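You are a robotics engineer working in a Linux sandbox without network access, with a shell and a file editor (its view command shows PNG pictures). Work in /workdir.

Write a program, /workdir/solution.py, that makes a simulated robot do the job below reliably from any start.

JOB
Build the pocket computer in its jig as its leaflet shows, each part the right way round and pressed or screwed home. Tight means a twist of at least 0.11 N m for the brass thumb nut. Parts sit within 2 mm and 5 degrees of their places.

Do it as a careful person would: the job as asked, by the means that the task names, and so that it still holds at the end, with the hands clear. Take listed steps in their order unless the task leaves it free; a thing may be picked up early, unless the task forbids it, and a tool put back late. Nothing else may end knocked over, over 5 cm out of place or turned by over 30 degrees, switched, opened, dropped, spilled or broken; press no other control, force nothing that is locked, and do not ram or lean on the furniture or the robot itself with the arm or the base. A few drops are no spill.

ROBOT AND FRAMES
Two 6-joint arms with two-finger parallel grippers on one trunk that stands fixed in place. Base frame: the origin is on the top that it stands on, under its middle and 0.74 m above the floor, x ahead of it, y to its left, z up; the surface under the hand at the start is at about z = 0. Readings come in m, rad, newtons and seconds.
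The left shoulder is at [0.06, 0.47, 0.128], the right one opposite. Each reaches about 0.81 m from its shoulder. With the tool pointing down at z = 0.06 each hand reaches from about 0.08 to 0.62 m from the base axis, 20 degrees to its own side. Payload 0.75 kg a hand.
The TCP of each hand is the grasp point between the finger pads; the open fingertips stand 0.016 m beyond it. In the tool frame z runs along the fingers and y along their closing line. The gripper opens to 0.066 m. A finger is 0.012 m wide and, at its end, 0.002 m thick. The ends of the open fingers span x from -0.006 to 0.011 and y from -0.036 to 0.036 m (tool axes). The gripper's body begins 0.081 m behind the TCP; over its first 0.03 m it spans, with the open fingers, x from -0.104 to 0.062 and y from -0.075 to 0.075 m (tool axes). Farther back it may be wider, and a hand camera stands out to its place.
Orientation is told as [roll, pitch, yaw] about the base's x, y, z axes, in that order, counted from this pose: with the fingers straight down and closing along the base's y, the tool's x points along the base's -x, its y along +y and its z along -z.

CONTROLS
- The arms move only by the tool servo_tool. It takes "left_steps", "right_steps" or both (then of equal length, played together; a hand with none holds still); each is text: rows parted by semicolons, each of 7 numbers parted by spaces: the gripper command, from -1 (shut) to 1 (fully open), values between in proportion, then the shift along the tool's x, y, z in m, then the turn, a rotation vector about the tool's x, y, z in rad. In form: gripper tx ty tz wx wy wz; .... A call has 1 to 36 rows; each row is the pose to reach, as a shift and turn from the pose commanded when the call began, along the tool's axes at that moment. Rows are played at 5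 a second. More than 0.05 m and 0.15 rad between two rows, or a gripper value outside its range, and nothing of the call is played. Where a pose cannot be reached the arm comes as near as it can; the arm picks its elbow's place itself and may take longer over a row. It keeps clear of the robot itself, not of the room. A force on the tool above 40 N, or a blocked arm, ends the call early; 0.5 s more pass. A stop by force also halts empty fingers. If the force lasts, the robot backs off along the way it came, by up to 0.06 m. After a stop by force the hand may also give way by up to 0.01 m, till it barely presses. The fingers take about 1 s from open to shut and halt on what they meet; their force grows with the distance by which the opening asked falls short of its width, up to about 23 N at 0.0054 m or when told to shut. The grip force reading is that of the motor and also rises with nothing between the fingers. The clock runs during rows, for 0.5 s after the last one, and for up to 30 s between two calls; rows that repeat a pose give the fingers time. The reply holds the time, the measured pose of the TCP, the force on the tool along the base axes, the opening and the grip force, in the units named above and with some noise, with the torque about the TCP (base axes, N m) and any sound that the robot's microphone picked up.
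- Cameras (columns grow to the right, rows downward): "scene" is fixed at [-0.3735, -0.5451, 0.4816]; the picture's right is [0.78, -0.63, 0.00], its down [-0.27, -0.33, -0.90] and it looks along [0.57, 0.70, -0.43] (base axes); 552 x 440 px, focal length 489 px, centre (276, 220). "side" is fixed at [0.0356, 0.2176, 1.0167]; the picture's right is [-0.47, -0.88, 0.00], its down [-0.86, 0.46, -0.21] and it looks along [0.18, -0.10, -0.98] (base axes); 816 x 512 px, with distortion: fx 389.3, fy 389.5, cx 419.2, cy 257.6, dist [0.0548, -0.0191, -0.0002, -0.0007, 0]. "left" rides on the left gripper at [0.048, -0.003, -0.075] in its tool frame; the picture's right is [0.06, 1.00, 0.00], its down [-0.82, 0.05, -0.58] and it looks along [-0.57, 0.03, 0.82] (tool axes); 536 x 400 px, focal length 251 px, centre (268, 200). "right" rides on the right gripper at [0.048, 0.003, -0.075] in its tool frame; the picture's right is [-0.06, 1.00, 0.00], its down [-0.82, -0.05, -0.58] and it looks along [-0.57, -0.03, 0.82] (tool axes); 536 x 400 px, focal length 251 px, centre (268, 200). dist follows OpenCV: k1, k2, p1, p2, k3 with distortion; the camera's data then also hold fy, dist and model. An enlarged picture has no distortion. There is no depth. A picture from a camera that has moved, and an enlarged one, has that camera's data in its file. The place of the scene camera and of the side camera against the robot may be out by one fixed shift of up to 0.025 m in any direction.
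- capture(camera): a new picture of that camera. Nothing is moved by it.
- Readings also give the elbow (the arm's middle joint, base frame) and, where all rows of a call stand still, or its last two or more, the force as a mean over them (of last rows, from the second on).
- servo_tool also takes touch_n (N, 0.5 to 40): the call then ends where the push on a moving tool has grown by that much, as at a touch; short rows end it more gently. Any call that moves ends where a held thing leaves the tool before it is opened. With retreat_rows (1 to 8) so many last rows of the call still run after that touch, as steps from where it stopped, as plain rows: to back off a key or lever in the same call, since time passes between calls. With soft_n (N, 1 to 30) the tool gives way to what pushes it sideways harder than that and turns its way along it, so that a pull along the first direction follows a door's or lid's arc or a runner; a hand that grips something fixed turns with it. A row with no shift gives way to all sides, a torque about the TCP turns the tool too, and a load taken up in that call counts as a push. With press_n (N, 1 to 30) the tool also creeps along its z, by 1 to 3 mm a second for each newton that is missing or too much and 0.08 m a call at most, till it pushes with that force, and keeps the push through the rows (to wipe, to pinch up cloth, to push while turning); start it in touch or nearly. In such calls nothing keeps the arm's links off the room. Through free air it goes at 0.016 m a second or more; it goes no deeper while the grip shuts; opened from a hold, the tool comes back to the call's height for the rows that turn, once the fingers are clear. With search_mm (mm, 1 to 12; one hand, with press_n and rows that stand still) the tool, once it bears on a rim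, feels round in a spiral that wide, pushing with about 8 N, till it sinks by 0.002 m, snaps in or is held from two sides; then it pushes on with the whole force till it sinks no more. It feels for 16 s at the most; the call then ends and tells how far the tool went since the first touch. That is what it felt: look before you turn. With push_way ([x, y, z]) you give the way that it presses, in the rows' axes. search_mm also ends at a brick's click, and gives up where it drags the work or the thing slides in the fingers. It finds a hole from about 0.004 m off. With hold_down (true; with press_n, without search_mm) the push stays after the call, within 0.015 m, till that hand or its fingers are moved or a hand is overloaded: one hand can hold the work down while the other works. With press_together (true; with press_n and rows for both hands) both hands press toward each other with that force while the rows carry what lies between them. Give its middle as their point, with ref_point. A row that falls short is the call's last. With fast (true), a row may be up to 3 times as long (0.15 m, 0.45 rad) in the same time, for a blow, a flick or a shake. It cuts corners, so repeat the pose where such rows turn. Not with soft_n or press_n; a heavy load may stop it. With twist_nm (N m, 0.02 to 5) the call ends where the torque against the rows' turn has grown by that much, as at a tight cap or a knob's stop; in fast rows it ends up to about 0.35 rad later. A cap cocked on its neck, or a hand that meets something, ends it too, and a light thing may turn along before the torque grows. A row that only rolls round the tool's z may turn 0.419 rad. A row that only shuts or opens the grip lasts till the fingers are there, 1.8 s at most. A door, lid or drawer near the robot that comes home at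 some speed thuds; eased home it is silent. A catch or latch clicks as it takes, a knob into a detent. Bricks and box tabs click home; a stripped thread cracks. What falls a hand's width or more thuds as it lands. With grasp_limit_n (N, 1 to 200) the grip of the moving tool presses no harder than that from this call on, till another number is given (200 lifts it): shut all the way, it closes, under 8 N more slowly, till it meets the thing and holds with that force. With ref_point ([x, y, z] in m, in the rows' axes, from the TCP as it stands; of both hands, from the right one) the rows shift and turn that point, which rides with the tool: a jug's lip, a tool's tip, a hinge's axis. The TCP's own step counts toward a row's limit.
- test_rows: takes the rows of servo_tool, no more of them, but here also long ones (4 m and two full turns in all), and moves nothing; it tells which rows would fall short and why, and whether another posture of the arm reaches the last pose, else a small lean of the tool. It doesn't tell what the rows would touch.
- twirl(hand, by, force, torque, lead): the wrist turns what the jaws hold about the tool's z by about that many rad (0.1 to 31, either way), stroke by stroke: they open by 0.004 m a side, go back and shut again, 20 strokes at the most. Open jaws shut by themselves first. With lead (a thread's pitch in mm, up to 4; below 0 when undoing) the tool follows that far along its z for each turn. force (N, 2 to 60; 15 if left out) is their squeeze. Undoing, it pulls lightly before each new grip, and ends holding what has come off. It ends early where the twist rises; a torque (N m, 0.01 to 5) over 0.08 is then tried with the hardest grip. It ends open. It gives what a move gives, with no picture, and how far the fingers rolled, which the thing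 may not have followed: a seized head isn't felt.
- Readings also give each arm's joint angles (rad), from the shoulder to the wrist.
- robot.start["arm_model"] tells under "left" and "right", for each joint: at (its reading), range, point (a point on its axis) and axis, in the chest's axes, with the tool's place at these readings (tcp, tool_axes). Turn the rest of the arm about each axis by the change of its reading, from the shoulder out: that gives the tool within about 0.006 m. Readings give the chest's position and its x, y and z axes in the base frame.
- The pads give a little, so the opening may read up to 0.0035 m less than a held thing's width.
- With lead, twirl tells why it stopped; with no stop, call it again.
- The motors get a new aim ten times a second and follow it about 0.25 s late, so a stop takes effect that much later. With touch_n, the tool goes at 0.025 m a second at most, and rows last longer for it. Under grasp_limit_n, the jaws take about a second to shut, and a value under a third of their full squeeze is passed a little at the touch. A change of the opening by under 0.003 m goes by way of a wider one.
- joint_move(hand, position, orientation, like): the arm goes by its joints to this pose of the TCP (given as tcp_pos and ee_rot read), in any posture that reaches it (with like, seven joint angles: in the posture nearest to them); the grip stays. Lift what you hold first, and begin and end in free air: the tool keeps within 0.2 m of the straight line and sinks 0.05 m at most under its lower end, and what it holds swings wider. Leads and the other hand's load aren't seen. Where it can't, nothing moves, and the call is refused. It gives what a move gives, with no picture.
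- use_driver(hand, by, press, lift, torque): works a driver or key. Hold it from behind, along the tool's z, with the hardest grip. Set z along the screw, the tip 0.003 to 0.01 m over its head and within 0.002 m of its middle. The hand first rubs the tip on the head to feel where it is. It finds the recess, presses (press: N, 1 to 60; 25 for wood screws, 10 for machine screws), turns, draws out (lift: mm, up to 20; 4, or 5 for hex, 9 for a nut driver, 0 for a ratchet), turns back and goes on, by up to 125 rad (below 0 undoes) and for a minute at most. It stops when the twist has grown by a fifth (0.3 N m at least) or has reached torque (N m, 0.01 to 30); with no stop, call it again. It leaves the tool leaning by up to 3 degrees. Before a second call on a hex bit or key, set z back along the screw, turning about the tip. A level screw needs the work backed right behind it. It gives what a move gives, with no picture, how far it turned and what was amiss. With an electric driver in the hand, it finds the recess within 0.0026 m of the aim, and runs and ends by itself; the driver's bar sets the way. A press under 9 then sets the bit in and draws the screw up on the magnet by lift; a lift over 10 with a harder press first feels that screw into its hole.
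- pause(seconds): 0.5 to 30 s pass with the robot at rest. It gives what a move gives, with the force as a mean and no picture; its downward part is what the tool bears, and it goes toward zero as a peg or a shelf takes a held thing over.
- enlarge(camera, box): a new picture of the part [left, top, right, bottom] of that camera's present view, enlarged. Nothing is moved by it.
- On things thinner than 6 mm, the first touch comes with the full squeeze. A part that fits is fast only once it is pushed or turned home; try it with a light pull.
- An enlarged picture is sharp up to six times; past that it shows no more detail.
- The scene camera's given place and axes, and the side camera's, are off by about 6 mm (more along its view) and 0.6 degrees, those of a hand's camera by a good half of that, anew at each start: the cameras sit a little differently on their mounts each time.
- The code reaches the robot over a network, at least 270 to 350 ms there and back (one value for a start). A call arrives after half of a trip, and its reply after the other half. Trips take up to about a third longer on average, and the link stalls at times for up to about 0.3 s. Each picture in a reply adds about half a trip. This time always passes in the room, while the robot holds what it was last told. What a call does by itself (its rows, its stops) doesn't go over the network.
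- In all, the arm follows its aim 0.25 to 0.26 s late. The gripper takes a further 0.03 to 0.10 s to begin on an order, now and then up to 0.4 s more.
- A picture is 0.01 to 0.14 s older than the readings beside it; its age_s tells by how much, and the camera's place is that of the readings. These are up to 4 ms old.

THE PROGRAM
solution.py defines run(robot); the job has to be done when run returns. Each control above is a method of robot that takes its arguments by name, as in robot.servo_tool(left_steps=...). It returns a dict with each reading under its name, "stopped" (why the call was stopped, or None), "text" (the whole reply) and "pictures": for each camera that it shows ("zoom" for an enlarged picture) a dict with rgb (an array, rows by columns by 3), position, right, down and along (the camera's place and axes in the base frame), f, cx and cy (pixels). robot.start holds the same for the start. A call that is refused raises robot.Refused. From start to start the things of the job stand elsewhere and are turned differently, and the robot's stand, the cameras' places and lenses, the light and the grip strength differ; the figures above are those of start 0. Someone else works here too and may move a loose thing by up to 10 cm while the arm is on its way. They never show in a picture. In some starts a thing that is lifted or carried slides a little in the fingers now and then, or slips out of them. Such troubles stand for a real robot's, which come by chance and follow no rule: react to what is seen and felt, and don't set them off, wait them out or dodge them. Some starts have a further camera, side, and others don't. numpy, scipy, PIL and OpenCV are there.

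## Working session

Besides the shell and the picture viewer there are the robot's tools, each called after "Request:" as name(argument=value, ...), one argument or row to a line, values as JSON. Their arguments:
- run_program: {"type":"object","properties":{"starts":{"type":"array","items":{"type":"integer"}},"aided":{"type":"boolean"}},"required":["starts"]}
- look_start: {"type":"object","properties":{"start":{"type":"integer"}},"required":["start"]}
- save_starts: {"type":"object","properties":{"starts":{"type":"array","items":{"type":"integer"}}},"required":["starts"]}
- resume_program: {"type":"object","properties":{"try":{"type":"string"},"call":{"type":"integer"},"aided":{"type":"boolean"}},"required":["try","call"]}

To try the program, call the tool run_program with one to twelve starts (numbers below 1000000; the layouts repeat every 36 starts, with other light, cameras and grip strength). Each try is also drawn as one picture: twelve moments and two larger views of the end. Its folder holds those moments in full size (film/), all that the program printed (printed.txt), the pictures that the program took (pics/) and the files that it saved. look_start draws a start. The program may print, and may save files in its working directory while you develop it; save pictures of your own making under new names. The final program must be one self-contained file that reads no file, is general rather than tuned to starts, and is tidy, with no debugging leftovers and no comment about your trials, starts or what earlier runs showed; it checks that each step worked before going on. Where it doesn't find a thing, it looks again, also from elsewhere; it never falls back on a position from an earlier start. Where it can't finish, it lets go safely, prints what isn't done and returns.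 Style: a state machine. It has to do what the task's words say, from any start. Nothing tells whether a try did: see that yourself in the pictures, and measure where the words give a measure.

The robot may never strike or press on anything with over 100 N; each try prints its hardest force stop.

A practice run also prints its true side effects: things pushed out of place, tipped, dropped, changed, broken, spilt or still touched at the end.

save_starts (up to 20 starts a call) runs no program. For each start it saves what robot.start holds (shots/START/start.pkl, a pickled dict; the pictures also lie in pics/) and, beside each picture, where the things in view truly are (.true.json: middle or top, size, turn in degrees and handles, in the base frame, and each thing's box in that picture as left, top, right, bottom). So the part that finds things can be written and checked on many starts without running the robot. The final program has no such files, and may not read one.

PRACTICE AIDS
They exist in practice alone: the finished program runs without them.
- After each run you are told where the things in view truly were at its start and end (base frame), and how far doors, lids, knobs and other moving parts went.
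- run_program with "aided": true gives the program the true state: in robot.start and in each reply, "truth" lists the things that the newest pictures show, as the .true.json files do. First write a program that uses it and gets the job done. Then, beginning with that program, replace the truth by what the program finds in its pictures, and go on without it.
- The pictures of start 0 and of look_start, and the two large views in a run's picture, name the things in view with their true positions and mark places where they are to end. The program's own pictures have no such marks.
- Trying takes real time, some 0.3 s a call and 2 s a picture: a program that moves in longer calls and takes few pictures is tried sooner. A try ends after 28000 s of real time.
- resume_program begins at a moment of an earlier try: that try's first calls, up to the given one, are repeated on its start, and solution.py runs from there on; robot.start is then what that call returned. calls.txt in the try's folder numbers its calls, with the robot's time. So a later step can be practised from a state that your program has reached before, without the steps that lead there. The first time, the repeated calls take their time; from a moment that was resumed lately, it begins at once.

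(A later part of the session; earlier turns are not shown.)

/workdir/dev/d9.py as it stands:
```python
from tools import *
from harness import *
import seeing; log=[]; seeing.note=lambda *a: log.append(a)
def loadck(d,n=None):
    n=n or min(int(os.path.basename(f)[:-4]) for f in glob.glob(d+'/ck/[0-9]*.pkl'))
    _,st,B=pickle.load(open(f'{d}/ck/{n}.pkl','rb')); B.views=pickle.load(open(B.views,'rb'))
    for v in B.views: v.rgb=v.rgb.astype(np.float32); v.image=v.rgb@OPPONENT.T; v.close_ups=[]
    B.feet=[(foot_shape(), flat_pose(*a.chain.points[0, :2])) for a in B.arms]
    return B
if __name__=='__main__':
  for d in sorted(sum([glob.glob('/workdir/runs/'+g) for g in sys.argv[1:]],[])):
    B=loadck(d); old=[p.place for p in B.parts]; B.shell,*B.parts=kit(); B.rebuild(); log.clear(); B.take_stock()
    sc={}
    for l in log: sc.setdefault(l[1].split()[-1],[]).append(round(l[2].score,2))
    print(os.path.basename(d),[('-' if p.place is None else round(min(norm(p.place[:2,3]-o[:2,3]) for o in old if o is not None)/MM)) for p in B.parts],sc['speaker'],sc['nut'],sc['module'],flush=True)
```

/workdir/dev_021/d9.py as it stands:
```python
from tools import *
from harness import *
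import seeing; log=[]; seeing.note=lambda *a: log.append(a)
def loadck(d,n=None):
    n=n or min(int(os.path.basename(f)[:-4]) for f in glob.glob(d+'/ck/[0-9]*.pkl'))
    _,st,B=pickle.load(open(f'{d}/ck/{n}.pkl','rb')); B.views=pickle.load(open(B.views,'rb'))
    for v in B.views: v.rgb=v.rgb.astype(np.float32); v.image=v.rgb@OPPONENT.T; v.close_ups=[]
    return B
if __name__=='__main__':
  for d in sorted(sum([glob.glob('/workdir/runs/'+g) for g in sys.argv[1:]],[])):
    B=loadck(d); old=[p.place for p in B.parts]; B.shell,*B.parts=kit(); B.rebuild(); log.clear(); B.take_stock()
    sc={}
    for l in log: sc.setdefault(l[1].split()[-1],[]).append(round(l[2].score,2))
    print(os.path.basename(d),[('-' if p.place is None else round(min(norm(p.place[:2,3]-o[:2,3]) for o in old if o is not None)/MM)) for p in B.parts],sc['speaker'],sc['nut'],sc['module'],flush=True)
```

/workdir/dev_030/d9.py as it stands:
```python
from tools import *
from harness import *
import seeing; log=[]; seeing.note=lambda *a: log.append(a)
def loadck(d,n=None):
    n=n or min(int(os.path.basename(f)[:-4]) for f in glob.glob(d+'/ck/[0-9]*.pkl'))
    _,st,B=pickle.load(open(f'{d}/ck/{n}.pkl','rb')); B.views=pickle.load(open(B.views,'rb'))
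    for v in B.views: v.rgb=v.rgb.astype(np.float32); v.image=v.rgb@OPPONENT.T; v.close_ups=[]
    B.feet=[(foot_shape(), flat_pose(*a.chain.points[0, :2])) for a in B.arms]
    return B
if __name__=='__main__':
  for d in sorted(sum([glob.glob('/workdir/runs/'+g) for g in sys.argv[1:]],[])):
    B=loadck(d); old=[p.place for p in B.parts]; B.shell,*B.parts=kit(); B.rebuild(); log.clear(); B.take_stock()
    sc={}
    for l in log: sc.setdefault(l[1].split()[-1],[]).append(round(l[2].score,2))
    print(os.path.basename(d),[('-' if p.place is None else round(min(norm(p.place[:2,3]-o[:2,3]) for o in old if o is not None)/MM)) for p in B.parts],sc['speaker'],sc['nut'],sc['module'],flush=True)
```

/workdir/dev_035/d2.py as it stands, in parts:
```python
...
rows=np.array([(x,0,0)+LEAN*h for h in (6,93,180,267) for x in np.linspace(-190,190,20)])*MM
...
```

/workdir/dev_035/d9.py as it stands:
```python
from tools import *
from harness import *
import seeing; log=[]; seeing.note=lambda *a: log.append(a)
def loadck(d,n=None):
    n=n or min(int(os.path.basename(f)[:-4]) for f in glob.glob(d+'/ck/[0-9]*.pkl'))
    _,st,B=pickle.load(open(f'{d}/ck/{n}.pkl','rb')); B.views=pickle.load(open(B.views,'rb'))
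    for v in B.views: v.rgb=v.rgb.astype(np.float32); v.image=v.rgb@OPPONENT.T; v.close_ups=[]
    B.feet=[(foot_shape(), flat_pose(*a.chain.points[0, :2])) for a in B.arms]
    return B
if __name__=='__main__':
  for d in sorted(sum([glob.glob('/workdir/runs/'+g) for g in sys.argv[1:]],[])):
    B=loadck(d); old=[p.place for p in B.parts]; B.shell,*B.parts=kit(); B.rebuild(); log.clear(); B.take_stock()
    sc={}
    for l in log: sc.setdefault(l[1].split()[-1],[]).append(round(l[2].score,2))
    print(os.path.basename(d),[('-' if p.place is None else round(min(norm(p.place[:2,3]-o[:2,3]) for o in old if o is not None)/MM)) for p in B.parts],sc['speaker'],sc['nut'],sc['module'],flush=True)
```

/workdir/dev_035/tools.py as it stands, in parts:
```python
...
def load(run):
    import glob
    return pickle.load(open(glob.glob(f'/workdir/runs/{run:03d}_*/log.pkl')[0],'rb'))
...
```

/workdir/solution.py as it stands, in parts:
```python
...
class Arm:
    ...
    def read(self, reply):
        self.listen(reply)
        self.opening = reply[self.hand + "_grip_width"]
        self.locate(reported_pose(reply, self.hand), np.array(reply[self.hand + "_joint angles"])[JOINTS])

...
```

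```bash
cd /workdir; grep -l "Not sure" runs/*/printed.txt | while read f; do echo "$f $(grep 'Not sure' $f | cut -c1-70 | tr '\n' '|')"; done; ls -d runs/0{27,28,29,30,35,39}_* | wc -l; cd dev; cat > q7.py <<'EOF'
from d9 import *
for d in sorted(sum([glob.glob('/workdir/runs/'+g) for g in sys.argv[1:]],[])):
    if not os.path.exists(d+'/log.pkl'): continue
    L=pickle.load(open(d+'/log.pkl','rb')); o=[]; F={'left':[],'right':[]}
    for i,(n,k,r) in enumerate(L):
        if n=='servo_tool' and 'twist_nm' in k and 'text' in r:
            h='left' if 'left_steps' in k else 'right'; F[h].append(L[i-1][2][h+'_grasp_force'])
            if k['twist_nm']>.1: o.append(h[0]+('+' if r['stopped'] and 'torque' in r['stopped'] else '-'))
    print(os.path.basename(d),{h:round(float(np.median(f)),1) for h,f in F.items() if f},' '.join(o))
EOF
python q7.py '025_*' '028_*' '029_*' '030_*' '039_*'; grep -E "tight" ../runs/015_start13/out.txt | cut -c1-100
```

```text
runs/019_start14/printed.txt Not sure: a brass thumb nut slips in the fingers before it is felt to |
runs/021_start12/printed.txt Not sure: a brass thumb nut slips in the fingers before it is felt to |
runs/028_start2035/printed.txt Not sure: a brass thumb nut slips in the fingers before a twist of 0.1|
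runs/029_start3081/printed.txt Not sure: a catch was heard to open while the copper heat sink went in|
runs/039_start6017/printed.txt Not sure: a brass thumb nut slips in the fingers before a twist of 0.1|
54
028_start1023 {'left': 33.2, 'right': 33.1} l+ r+
028_start1029 {'left': 30.8, 'right': 31.2} l+ r+
028_start1040 {'left': 27.0, 'right': 26.9} l+ r- r+
028_start2033 {'left': 27.2, 'right': 26.7} l+ r+
028_start2035 {'left': 22.0, 'right': 22.1} l+ r- r- r-
028_start2036 {'left': 31.0, 'right': 31.0} l+ r+
028_start2038 {'left': 33.5, 'right': 33.0} l+ r+
028_start2039 {'left': 27.0, 'right': 27.1} l- l+ r- r+
028_start2040 {'left': 25.9, 'right': 26.3} l+ r+
028_start2042 {'left': 22.1, 'right': 21.9} l- l+ r+
029_start1023 {'left': 32.6, 'right': 33.0} l+ r+
029_start1029 {} 
029_start2035 {'left': 21.9, 'right': 21.6} l- l+ r+
029_start3027 {'left': 27.1} l+ l+
029_start3028 {'left': 33.0, 'right': 32.8} l+ r+
029_start3029 {'left': 25.7, 'right': 25.8} l+ r+
029_start3034 {'left': 25.9, 'right': 26.1} l+ r+
029_start3037 {'left': 33.3, 'right': 33.1} l+ r+
029_start3045 {'left': 33.2, 'right': 33.1} l+ r+
029_start3051 {'left': 28.0, 'right': 28.0} l+ r- r- r+
029_start3059 {'left': 32.7, 'right': 32.9} l+ r+
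029_start3081 {'left': 32.2, 'right': 31.9} l+ r+
030_start4032 {} 
030_start4037 {'left': 22.2, 'right': 22.1} l+ r+
030_start4043 {'left': 26.6, 'right': 27.2} l- l+ r+ r+
030_start4050 {'left': 26.8, 'right': 26.9} l+ r+
039_start3027 {'left': 26.9} l- l+ l- l+
039_start3081 {'left': 32.3, 'right': 31.9} l+ r+
039_start5072 {'left': 33.2, 'right': 32.9} l+ r+
039_start6017 {'left': 22.3, 'right': 21.9} l- l- l- r+
039_start6033 {'left': 27.1, 'right': 26.8} l+ r+
039_start6041 {'left': 23.1} l+ l+
#703 tight8 -2.69 lag 0.74 F[ 2. -4.  1.] Mz 0.02 w13.3 
#704 tight8 -2.68 lag 10.83 F[ 1. -3.  2.] Mz 0.17 w13.3 
#705 tight8 -2.67 lag 13.54 F[ 0. -2.  1.] Mz 0.12 w13.3 
#706 tight8 -2.66 lag 9.59 F[-0. -0. -0.] Mz 0.15 w13.3 
#707 tight8 -2.64 lag 4.12 F[-0. -1.  1.] Mz 0.11 w13.3 
#708 tight8 -2.60 lag 5.42 F[-1. -1.  1.] Mz 0.19 w13.3 
#709 tight8 -2.50 lag 8.26 F[-2.  1. -0.] Mz 0.16 w13.6 
#710 tight8 -2.30 lag 2.74 F[-1.  1. -0.] Mz 0.14 w13.0 
#711 tight8 -1.90 lag 7.91 F[-2.  1.  0.] Mz 0.12 w10.5 
```

```bash
cd /workdir/dev; cat > q8.py <<'EOF'
from d9 import *
np.set_printoptions(precision=3,suppress=True,linewidth=220)
for d in sorted(sum([glob.glob('/workdir/runs/'+g) for g in sys.argv[1:]],[])):
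    L=pickle.load(open(d+'/log.pkl','rb')); R={}
    for i,(n,k,r) in enumerate(L):
        if n!='servo_tool' or 'text' not in r or r['stopped']: continue
        h='left' if 'left_steps' in k else 'right'; rows=np.array([x.split() for x in k[h+'_steps'].split(';')],float)
        if len(rows)<3 or abs(rows[-1,6])<.12 or abs(rows[:,3:6]).max()>1e-9 or abs(rows[:,1:3]).max()>.004: continue
        f=r[h+'_grasp_force']; w=r[h+'_grip_width']
        kind='open' if w>.02 else 'light' if f<15 else 'hard'
        R.setdefault((h,kind),[]).append((r[h+'_moment'][2]*np.sign(rows[-1,6]),w*1e3,f))
    print(os.path.basename(d))
    for key,v in sorted(R.items()):
        v=np.array(v); print('  ',key,len(v),'Mz mean %.3f sd %.3f'%(v[:,0].mean(),v[:,0].std()),'grip %.1f'%np.median(v[:,2]),[(m,round(w,1)) for m,w,_ in v.tolist()] if key[1]=='hard' else '')
EOF
python q8.py 039_start6017 028_start2035 028_start2042 029_start2035 030_start4037 039_start6041 039_start5072
```

```text
028_start2035
   ('left', 'hard') 4 Mz mean 0.073 sd 0.053 grip 22.1 [(0.15, 12.9), (0.07, 13.3), (0.0, 13.4), (0.07, 13.3)]
   ('left', 'light') 8 Mz mean 0.096 sd 0.025 grip 5.6 
   ('left', 'open') 11 Mz mean 0.070 sd 0.025 grip 0.0 
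   ('right', 'hard') 7 Mz mean 0.126 sd 0.036 grip 22.1 [(0.08, 13.3), (0.08, 12.9), (0.18, 13.1), (0.12, 13.4), (0.17, 12.9), (0.13, 12.9), (0.12, 12.9)]
   ('right', 'light') 8 Mz mean 0.119 sd 0.023 grip 5.4 
   ('right', 'open') 15 Mz mean 0.096 sd 0.032 grip 0.1 
028_start2042
   ('left', 'hard') 12 Mz mean 0.173 sd 0.040 grip 22.0 [(0.16, 13.7), (0.18, 13.7), (0.16, 13.7), (0.21, 13.7), (0.24, 13.7), (0.19, 13.7), (0.19, 13.7), (0.18, 13.7), (0.21, 13.7), (0.1, 13.3), (0.16, 13.7), (0.1, 13.3)]
   ('left', 'light') 15 Mz mean 0.122 sd 0.029 grip 4.4 
   ('left', 'open') 27 Mz mean 0.103 sd 0.040 grip 0.1 
   ('right', 'hard') 3 Mz mean 0.160 sd 0.008 grip 22.1 [(0.17, 13.7), (0.15, 13.7), (0.16, 13.7)]
   ('right', 'light') 7 Mz mean 0.123 sd 0.027 grip 5.5 
   ('right', 'open') 11 Mz mean 0.092 sd 0.024 grip 0.1 
029_start2035
   ('left', 'hard') 4 Mz mean 0.062 sd 0.041 grip 21.6 [(0.13, 13.3), (0.06, 13.3), (0.02, 12.9), (0.04, 12.9)]
   ('left', 'light') 8 Mz mean 0.113 sd 0.014 grip 5.6 
   ('left', 'open') 11 Mz mean 0.097 sd 0.020 grip 0.0 
   ('right', 'hard') 3 Mz mean 0.127 sd 0.021 grip 21.8 [(0.15, 13.6), (0.13, 13.4), (0.1, 13.4)]
   ('right', 'light') 7 Mz mean 0.093 sd 0.016 grip 5.4 
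   ('right', 'open') 11 Mz mean 0.090 sd 0.023 grip 0.1 
030_start4037
   ('left', 'hard') 3 Mz mean 0.163 sd 0.025 grip 22.1 [(0.19, 13.9), (0.13, 13.2), (0.17, 13.9)]
   ('left', 'light') 7 Mz mean 0.133 sd 0.024 grip 4.9 
   ('left', 'open') 10 Mz mean 0.090 sd 0.028 grip 0.1 
   ('right', 'hard') 3 Mz mean 0.113 sd 0.033 grip 22.2 [(0.09, 13.5), (0.16, 13.5), (0.09, 13.5)]
   ('right', 'light') 8 Mz mean 0.128 sd 0.015 grip 4.2 
   ('right', 'open') 11 Mz mean 0.106 sd 0.014 grip 0.0 
039_start5072
   ('left', 'hard') 3 Mz mean 0.133 sd 0.063 grip 32.8 [(0.11, 13.3), (0.22, 13.6), (0.07, 13.3)]
   ('left', 'light') 7 Mz mean 0.106 sd 0.021 grip 6.4 
   ('left', 'open') 10 Mz mean 0.079 sd 0.023 grip 0.0 
   ('right', 'hard') 3 Mz mean 0.163 sd 0.083 grip 33.2 [(0.28, 13.0), (0.11, 13.6), (0.1, 13.3)]
   ('right', 'light') 8 Mz mean 0.115 sd 0.023 grip 5.3 
   ('right', 'open') 11 Mz mean 0.086 sd 0.022 grip 0.1 
039_start6017
   ('left', 'hard') 5 Mz mean 0.184 sd 0.022 grip 21.9 [(0.17, 13.8), (0.22, 13.8), (0.16, 13.8), (0.17, 13.8), (0.2, 13.8)]
   ('left', 'light') 7 Mz mean 0.089 sd 0.022 grip 5.1 
   ('left', 'open') 12 Mz mean 0.102 sd 0.020 grip 0.1 
   ('right', 'hard') 6 Mz mean 0.195 sd 0.021 grip 22.0 [(0.19, 13.8), (0.16, 13.8), (0.18, 13.8), (0.22, 13.8), (0.2, 13.1), (0.22, 13.8)]
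   ('right', 'light') 7 Mz mean 0.110 sd 0.018 grip 5.3 
   ('right', 'open') 14 Mz mean 0.106 sd 0.026 grip 0.1 
039_start6041
   ('left', 'hard') 6 Mz mean 0.137 sd 0.052 grip 23.0 [(0.22, 13.6), (0.05, 12.9), (0.16, 13.6), (0.16, 13.6), (0.12, 13.3), (0.11, 12.9)]
   ('left', 'light') 16 Mz mean 0.098 sd 0.032 grip 4.8 
   ('left', 'open') 20 Mz mean 0.078 sd 0.029 grip 0.0 
```

```bash
cd /workdir; ls; grep -n "TEST_STROKES" dev/*.py
```

```text
__pycache__
build.py
built.py
dev
dev_014
dev_018
dev_021
dev_027
dev_030
dev_035
ds
final_027.py
final_035.py
mont.py
ovm.py
pics
pm2.py
runs
shots
show.sh
solution.py
start0
tab.py
dev/handling.py:10:LIGHT_STROKES, HARD_STROKES, TEST_STROKES = 8, 5, 3
dev/handling.py:486:        if not any(self.wrench(TIGHT_TWIST) for _ in range(TEST_STROKES)):
```

```bash
cd /workdir; sed -i 's/LIGHT_STROKES, HARD_STROKES, TEST_STROKES = 8, 5, 3/LIGHT_STROKES, HARD_STROKES, TEST_STROKES = 8, 5, 6/' dev/handling.py; sed -n 425,500p dev/handling.py; python build.py solution.py; cp solution.py final_040.py; cp -r dev dev_040; wc -l solution.py; python -c "import ast;ast.parse(open('solution.py').read())"; ls resume.txt; grep -n "open(\|pickle\|note(" solution.py | head
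```

```text
        self.arm.roll(-STROKE)
        self.resight(0.7, 0.2)
        self.straddle_nut(0.8 * MM, pivot)
        self.arm.squeeze(force)
        if not self.holding():
            raise Setback("the fingers did not close on the nut")

    def run_down(self):
        """Turns the nut with a light grip, which slips harmlessly once the nut is down."""
        for _ in range(LIGHT_STROKES):
            self.regrip(LIGHT_GRIP, 0.0)
            try:
                self.arm.roll(STROKE)
            except Setback:
                note("stroke stopped", False, self.arm.clockwise * self.arm.posture[5], self.arm)
                self.arm.set_opening(self.move.hold.opening)
            note("stroke", False, self.arm)

    def wrench(self, twist):
        """Turns the nut a little with the hardest grip. True if so much twist was felt and then overcome."""
        arm = self.arm
        self.regrip(HARDEST_GRIP, DEEP_IN_PADS)
        start = arm.posture[5]
        try:
            arm.swivel(HARD_STROKE, DEEP_IN_PADS, twist_nm=twist)
        except Setback as stop:
            note("stroke stopped", twist, abs(arm.posture[5] - start) / DEG, arm, stop)
            rest = HARD_STROKE - abs(arm.posture[5] - start)
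            felt = "torque" in str(stop) and self.holding() and self.follow_through(np.clip(rest, 0.15, 0.55))
            arm.set_opening(self.move.hold.opening)
            return felt
        note("stroke", twist, arm)
        return False

    def follow_through(self, angle):
        """Turns on to the full twist that the fingers can give. False if they lose the nut."""
        try:
            self.arm.swivel(angle, DEEP_IN_PADS)
        except Setback:
            return False
        return self.holding()

    def tighten(self):
        """Gives the nut the full twist twice. False if it is not felt to resist."""
        felt = 0
        for _ in range(HARD_STROKES):
            felt += self.wrench(SEATED_TWIST)
            if felt == 2:
                break
        return felt == 2

    def screw(self):
        """Runs the nut down, tightens it and tests that it withstands the twist that is asked for."""
        part = self.part
        part.place = self.seat_of(part)
        self.arm.ask_opening(self.move.hold.opening)
        self.hover(raised(part.home() @ self.move.hold.tool, 0.02))
        for _ in range(2):
            self.run_down()
            if self.tighten():
                break
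        if not any(self.wrench(TIGHT_TWIST) for _ in range(TEST_STROKES)):
            self.doubts.append(f"a {part.name} slips in the fingers before a twist of {TIGHT_TWIST} N m is felt")
        self.loosen_fingers()
        self.withdraw()
solution.py 2259 lines; longest 120 over 120: 0
2258 solution.pyls: cannot access 'resume.txt': No such file or directory
```

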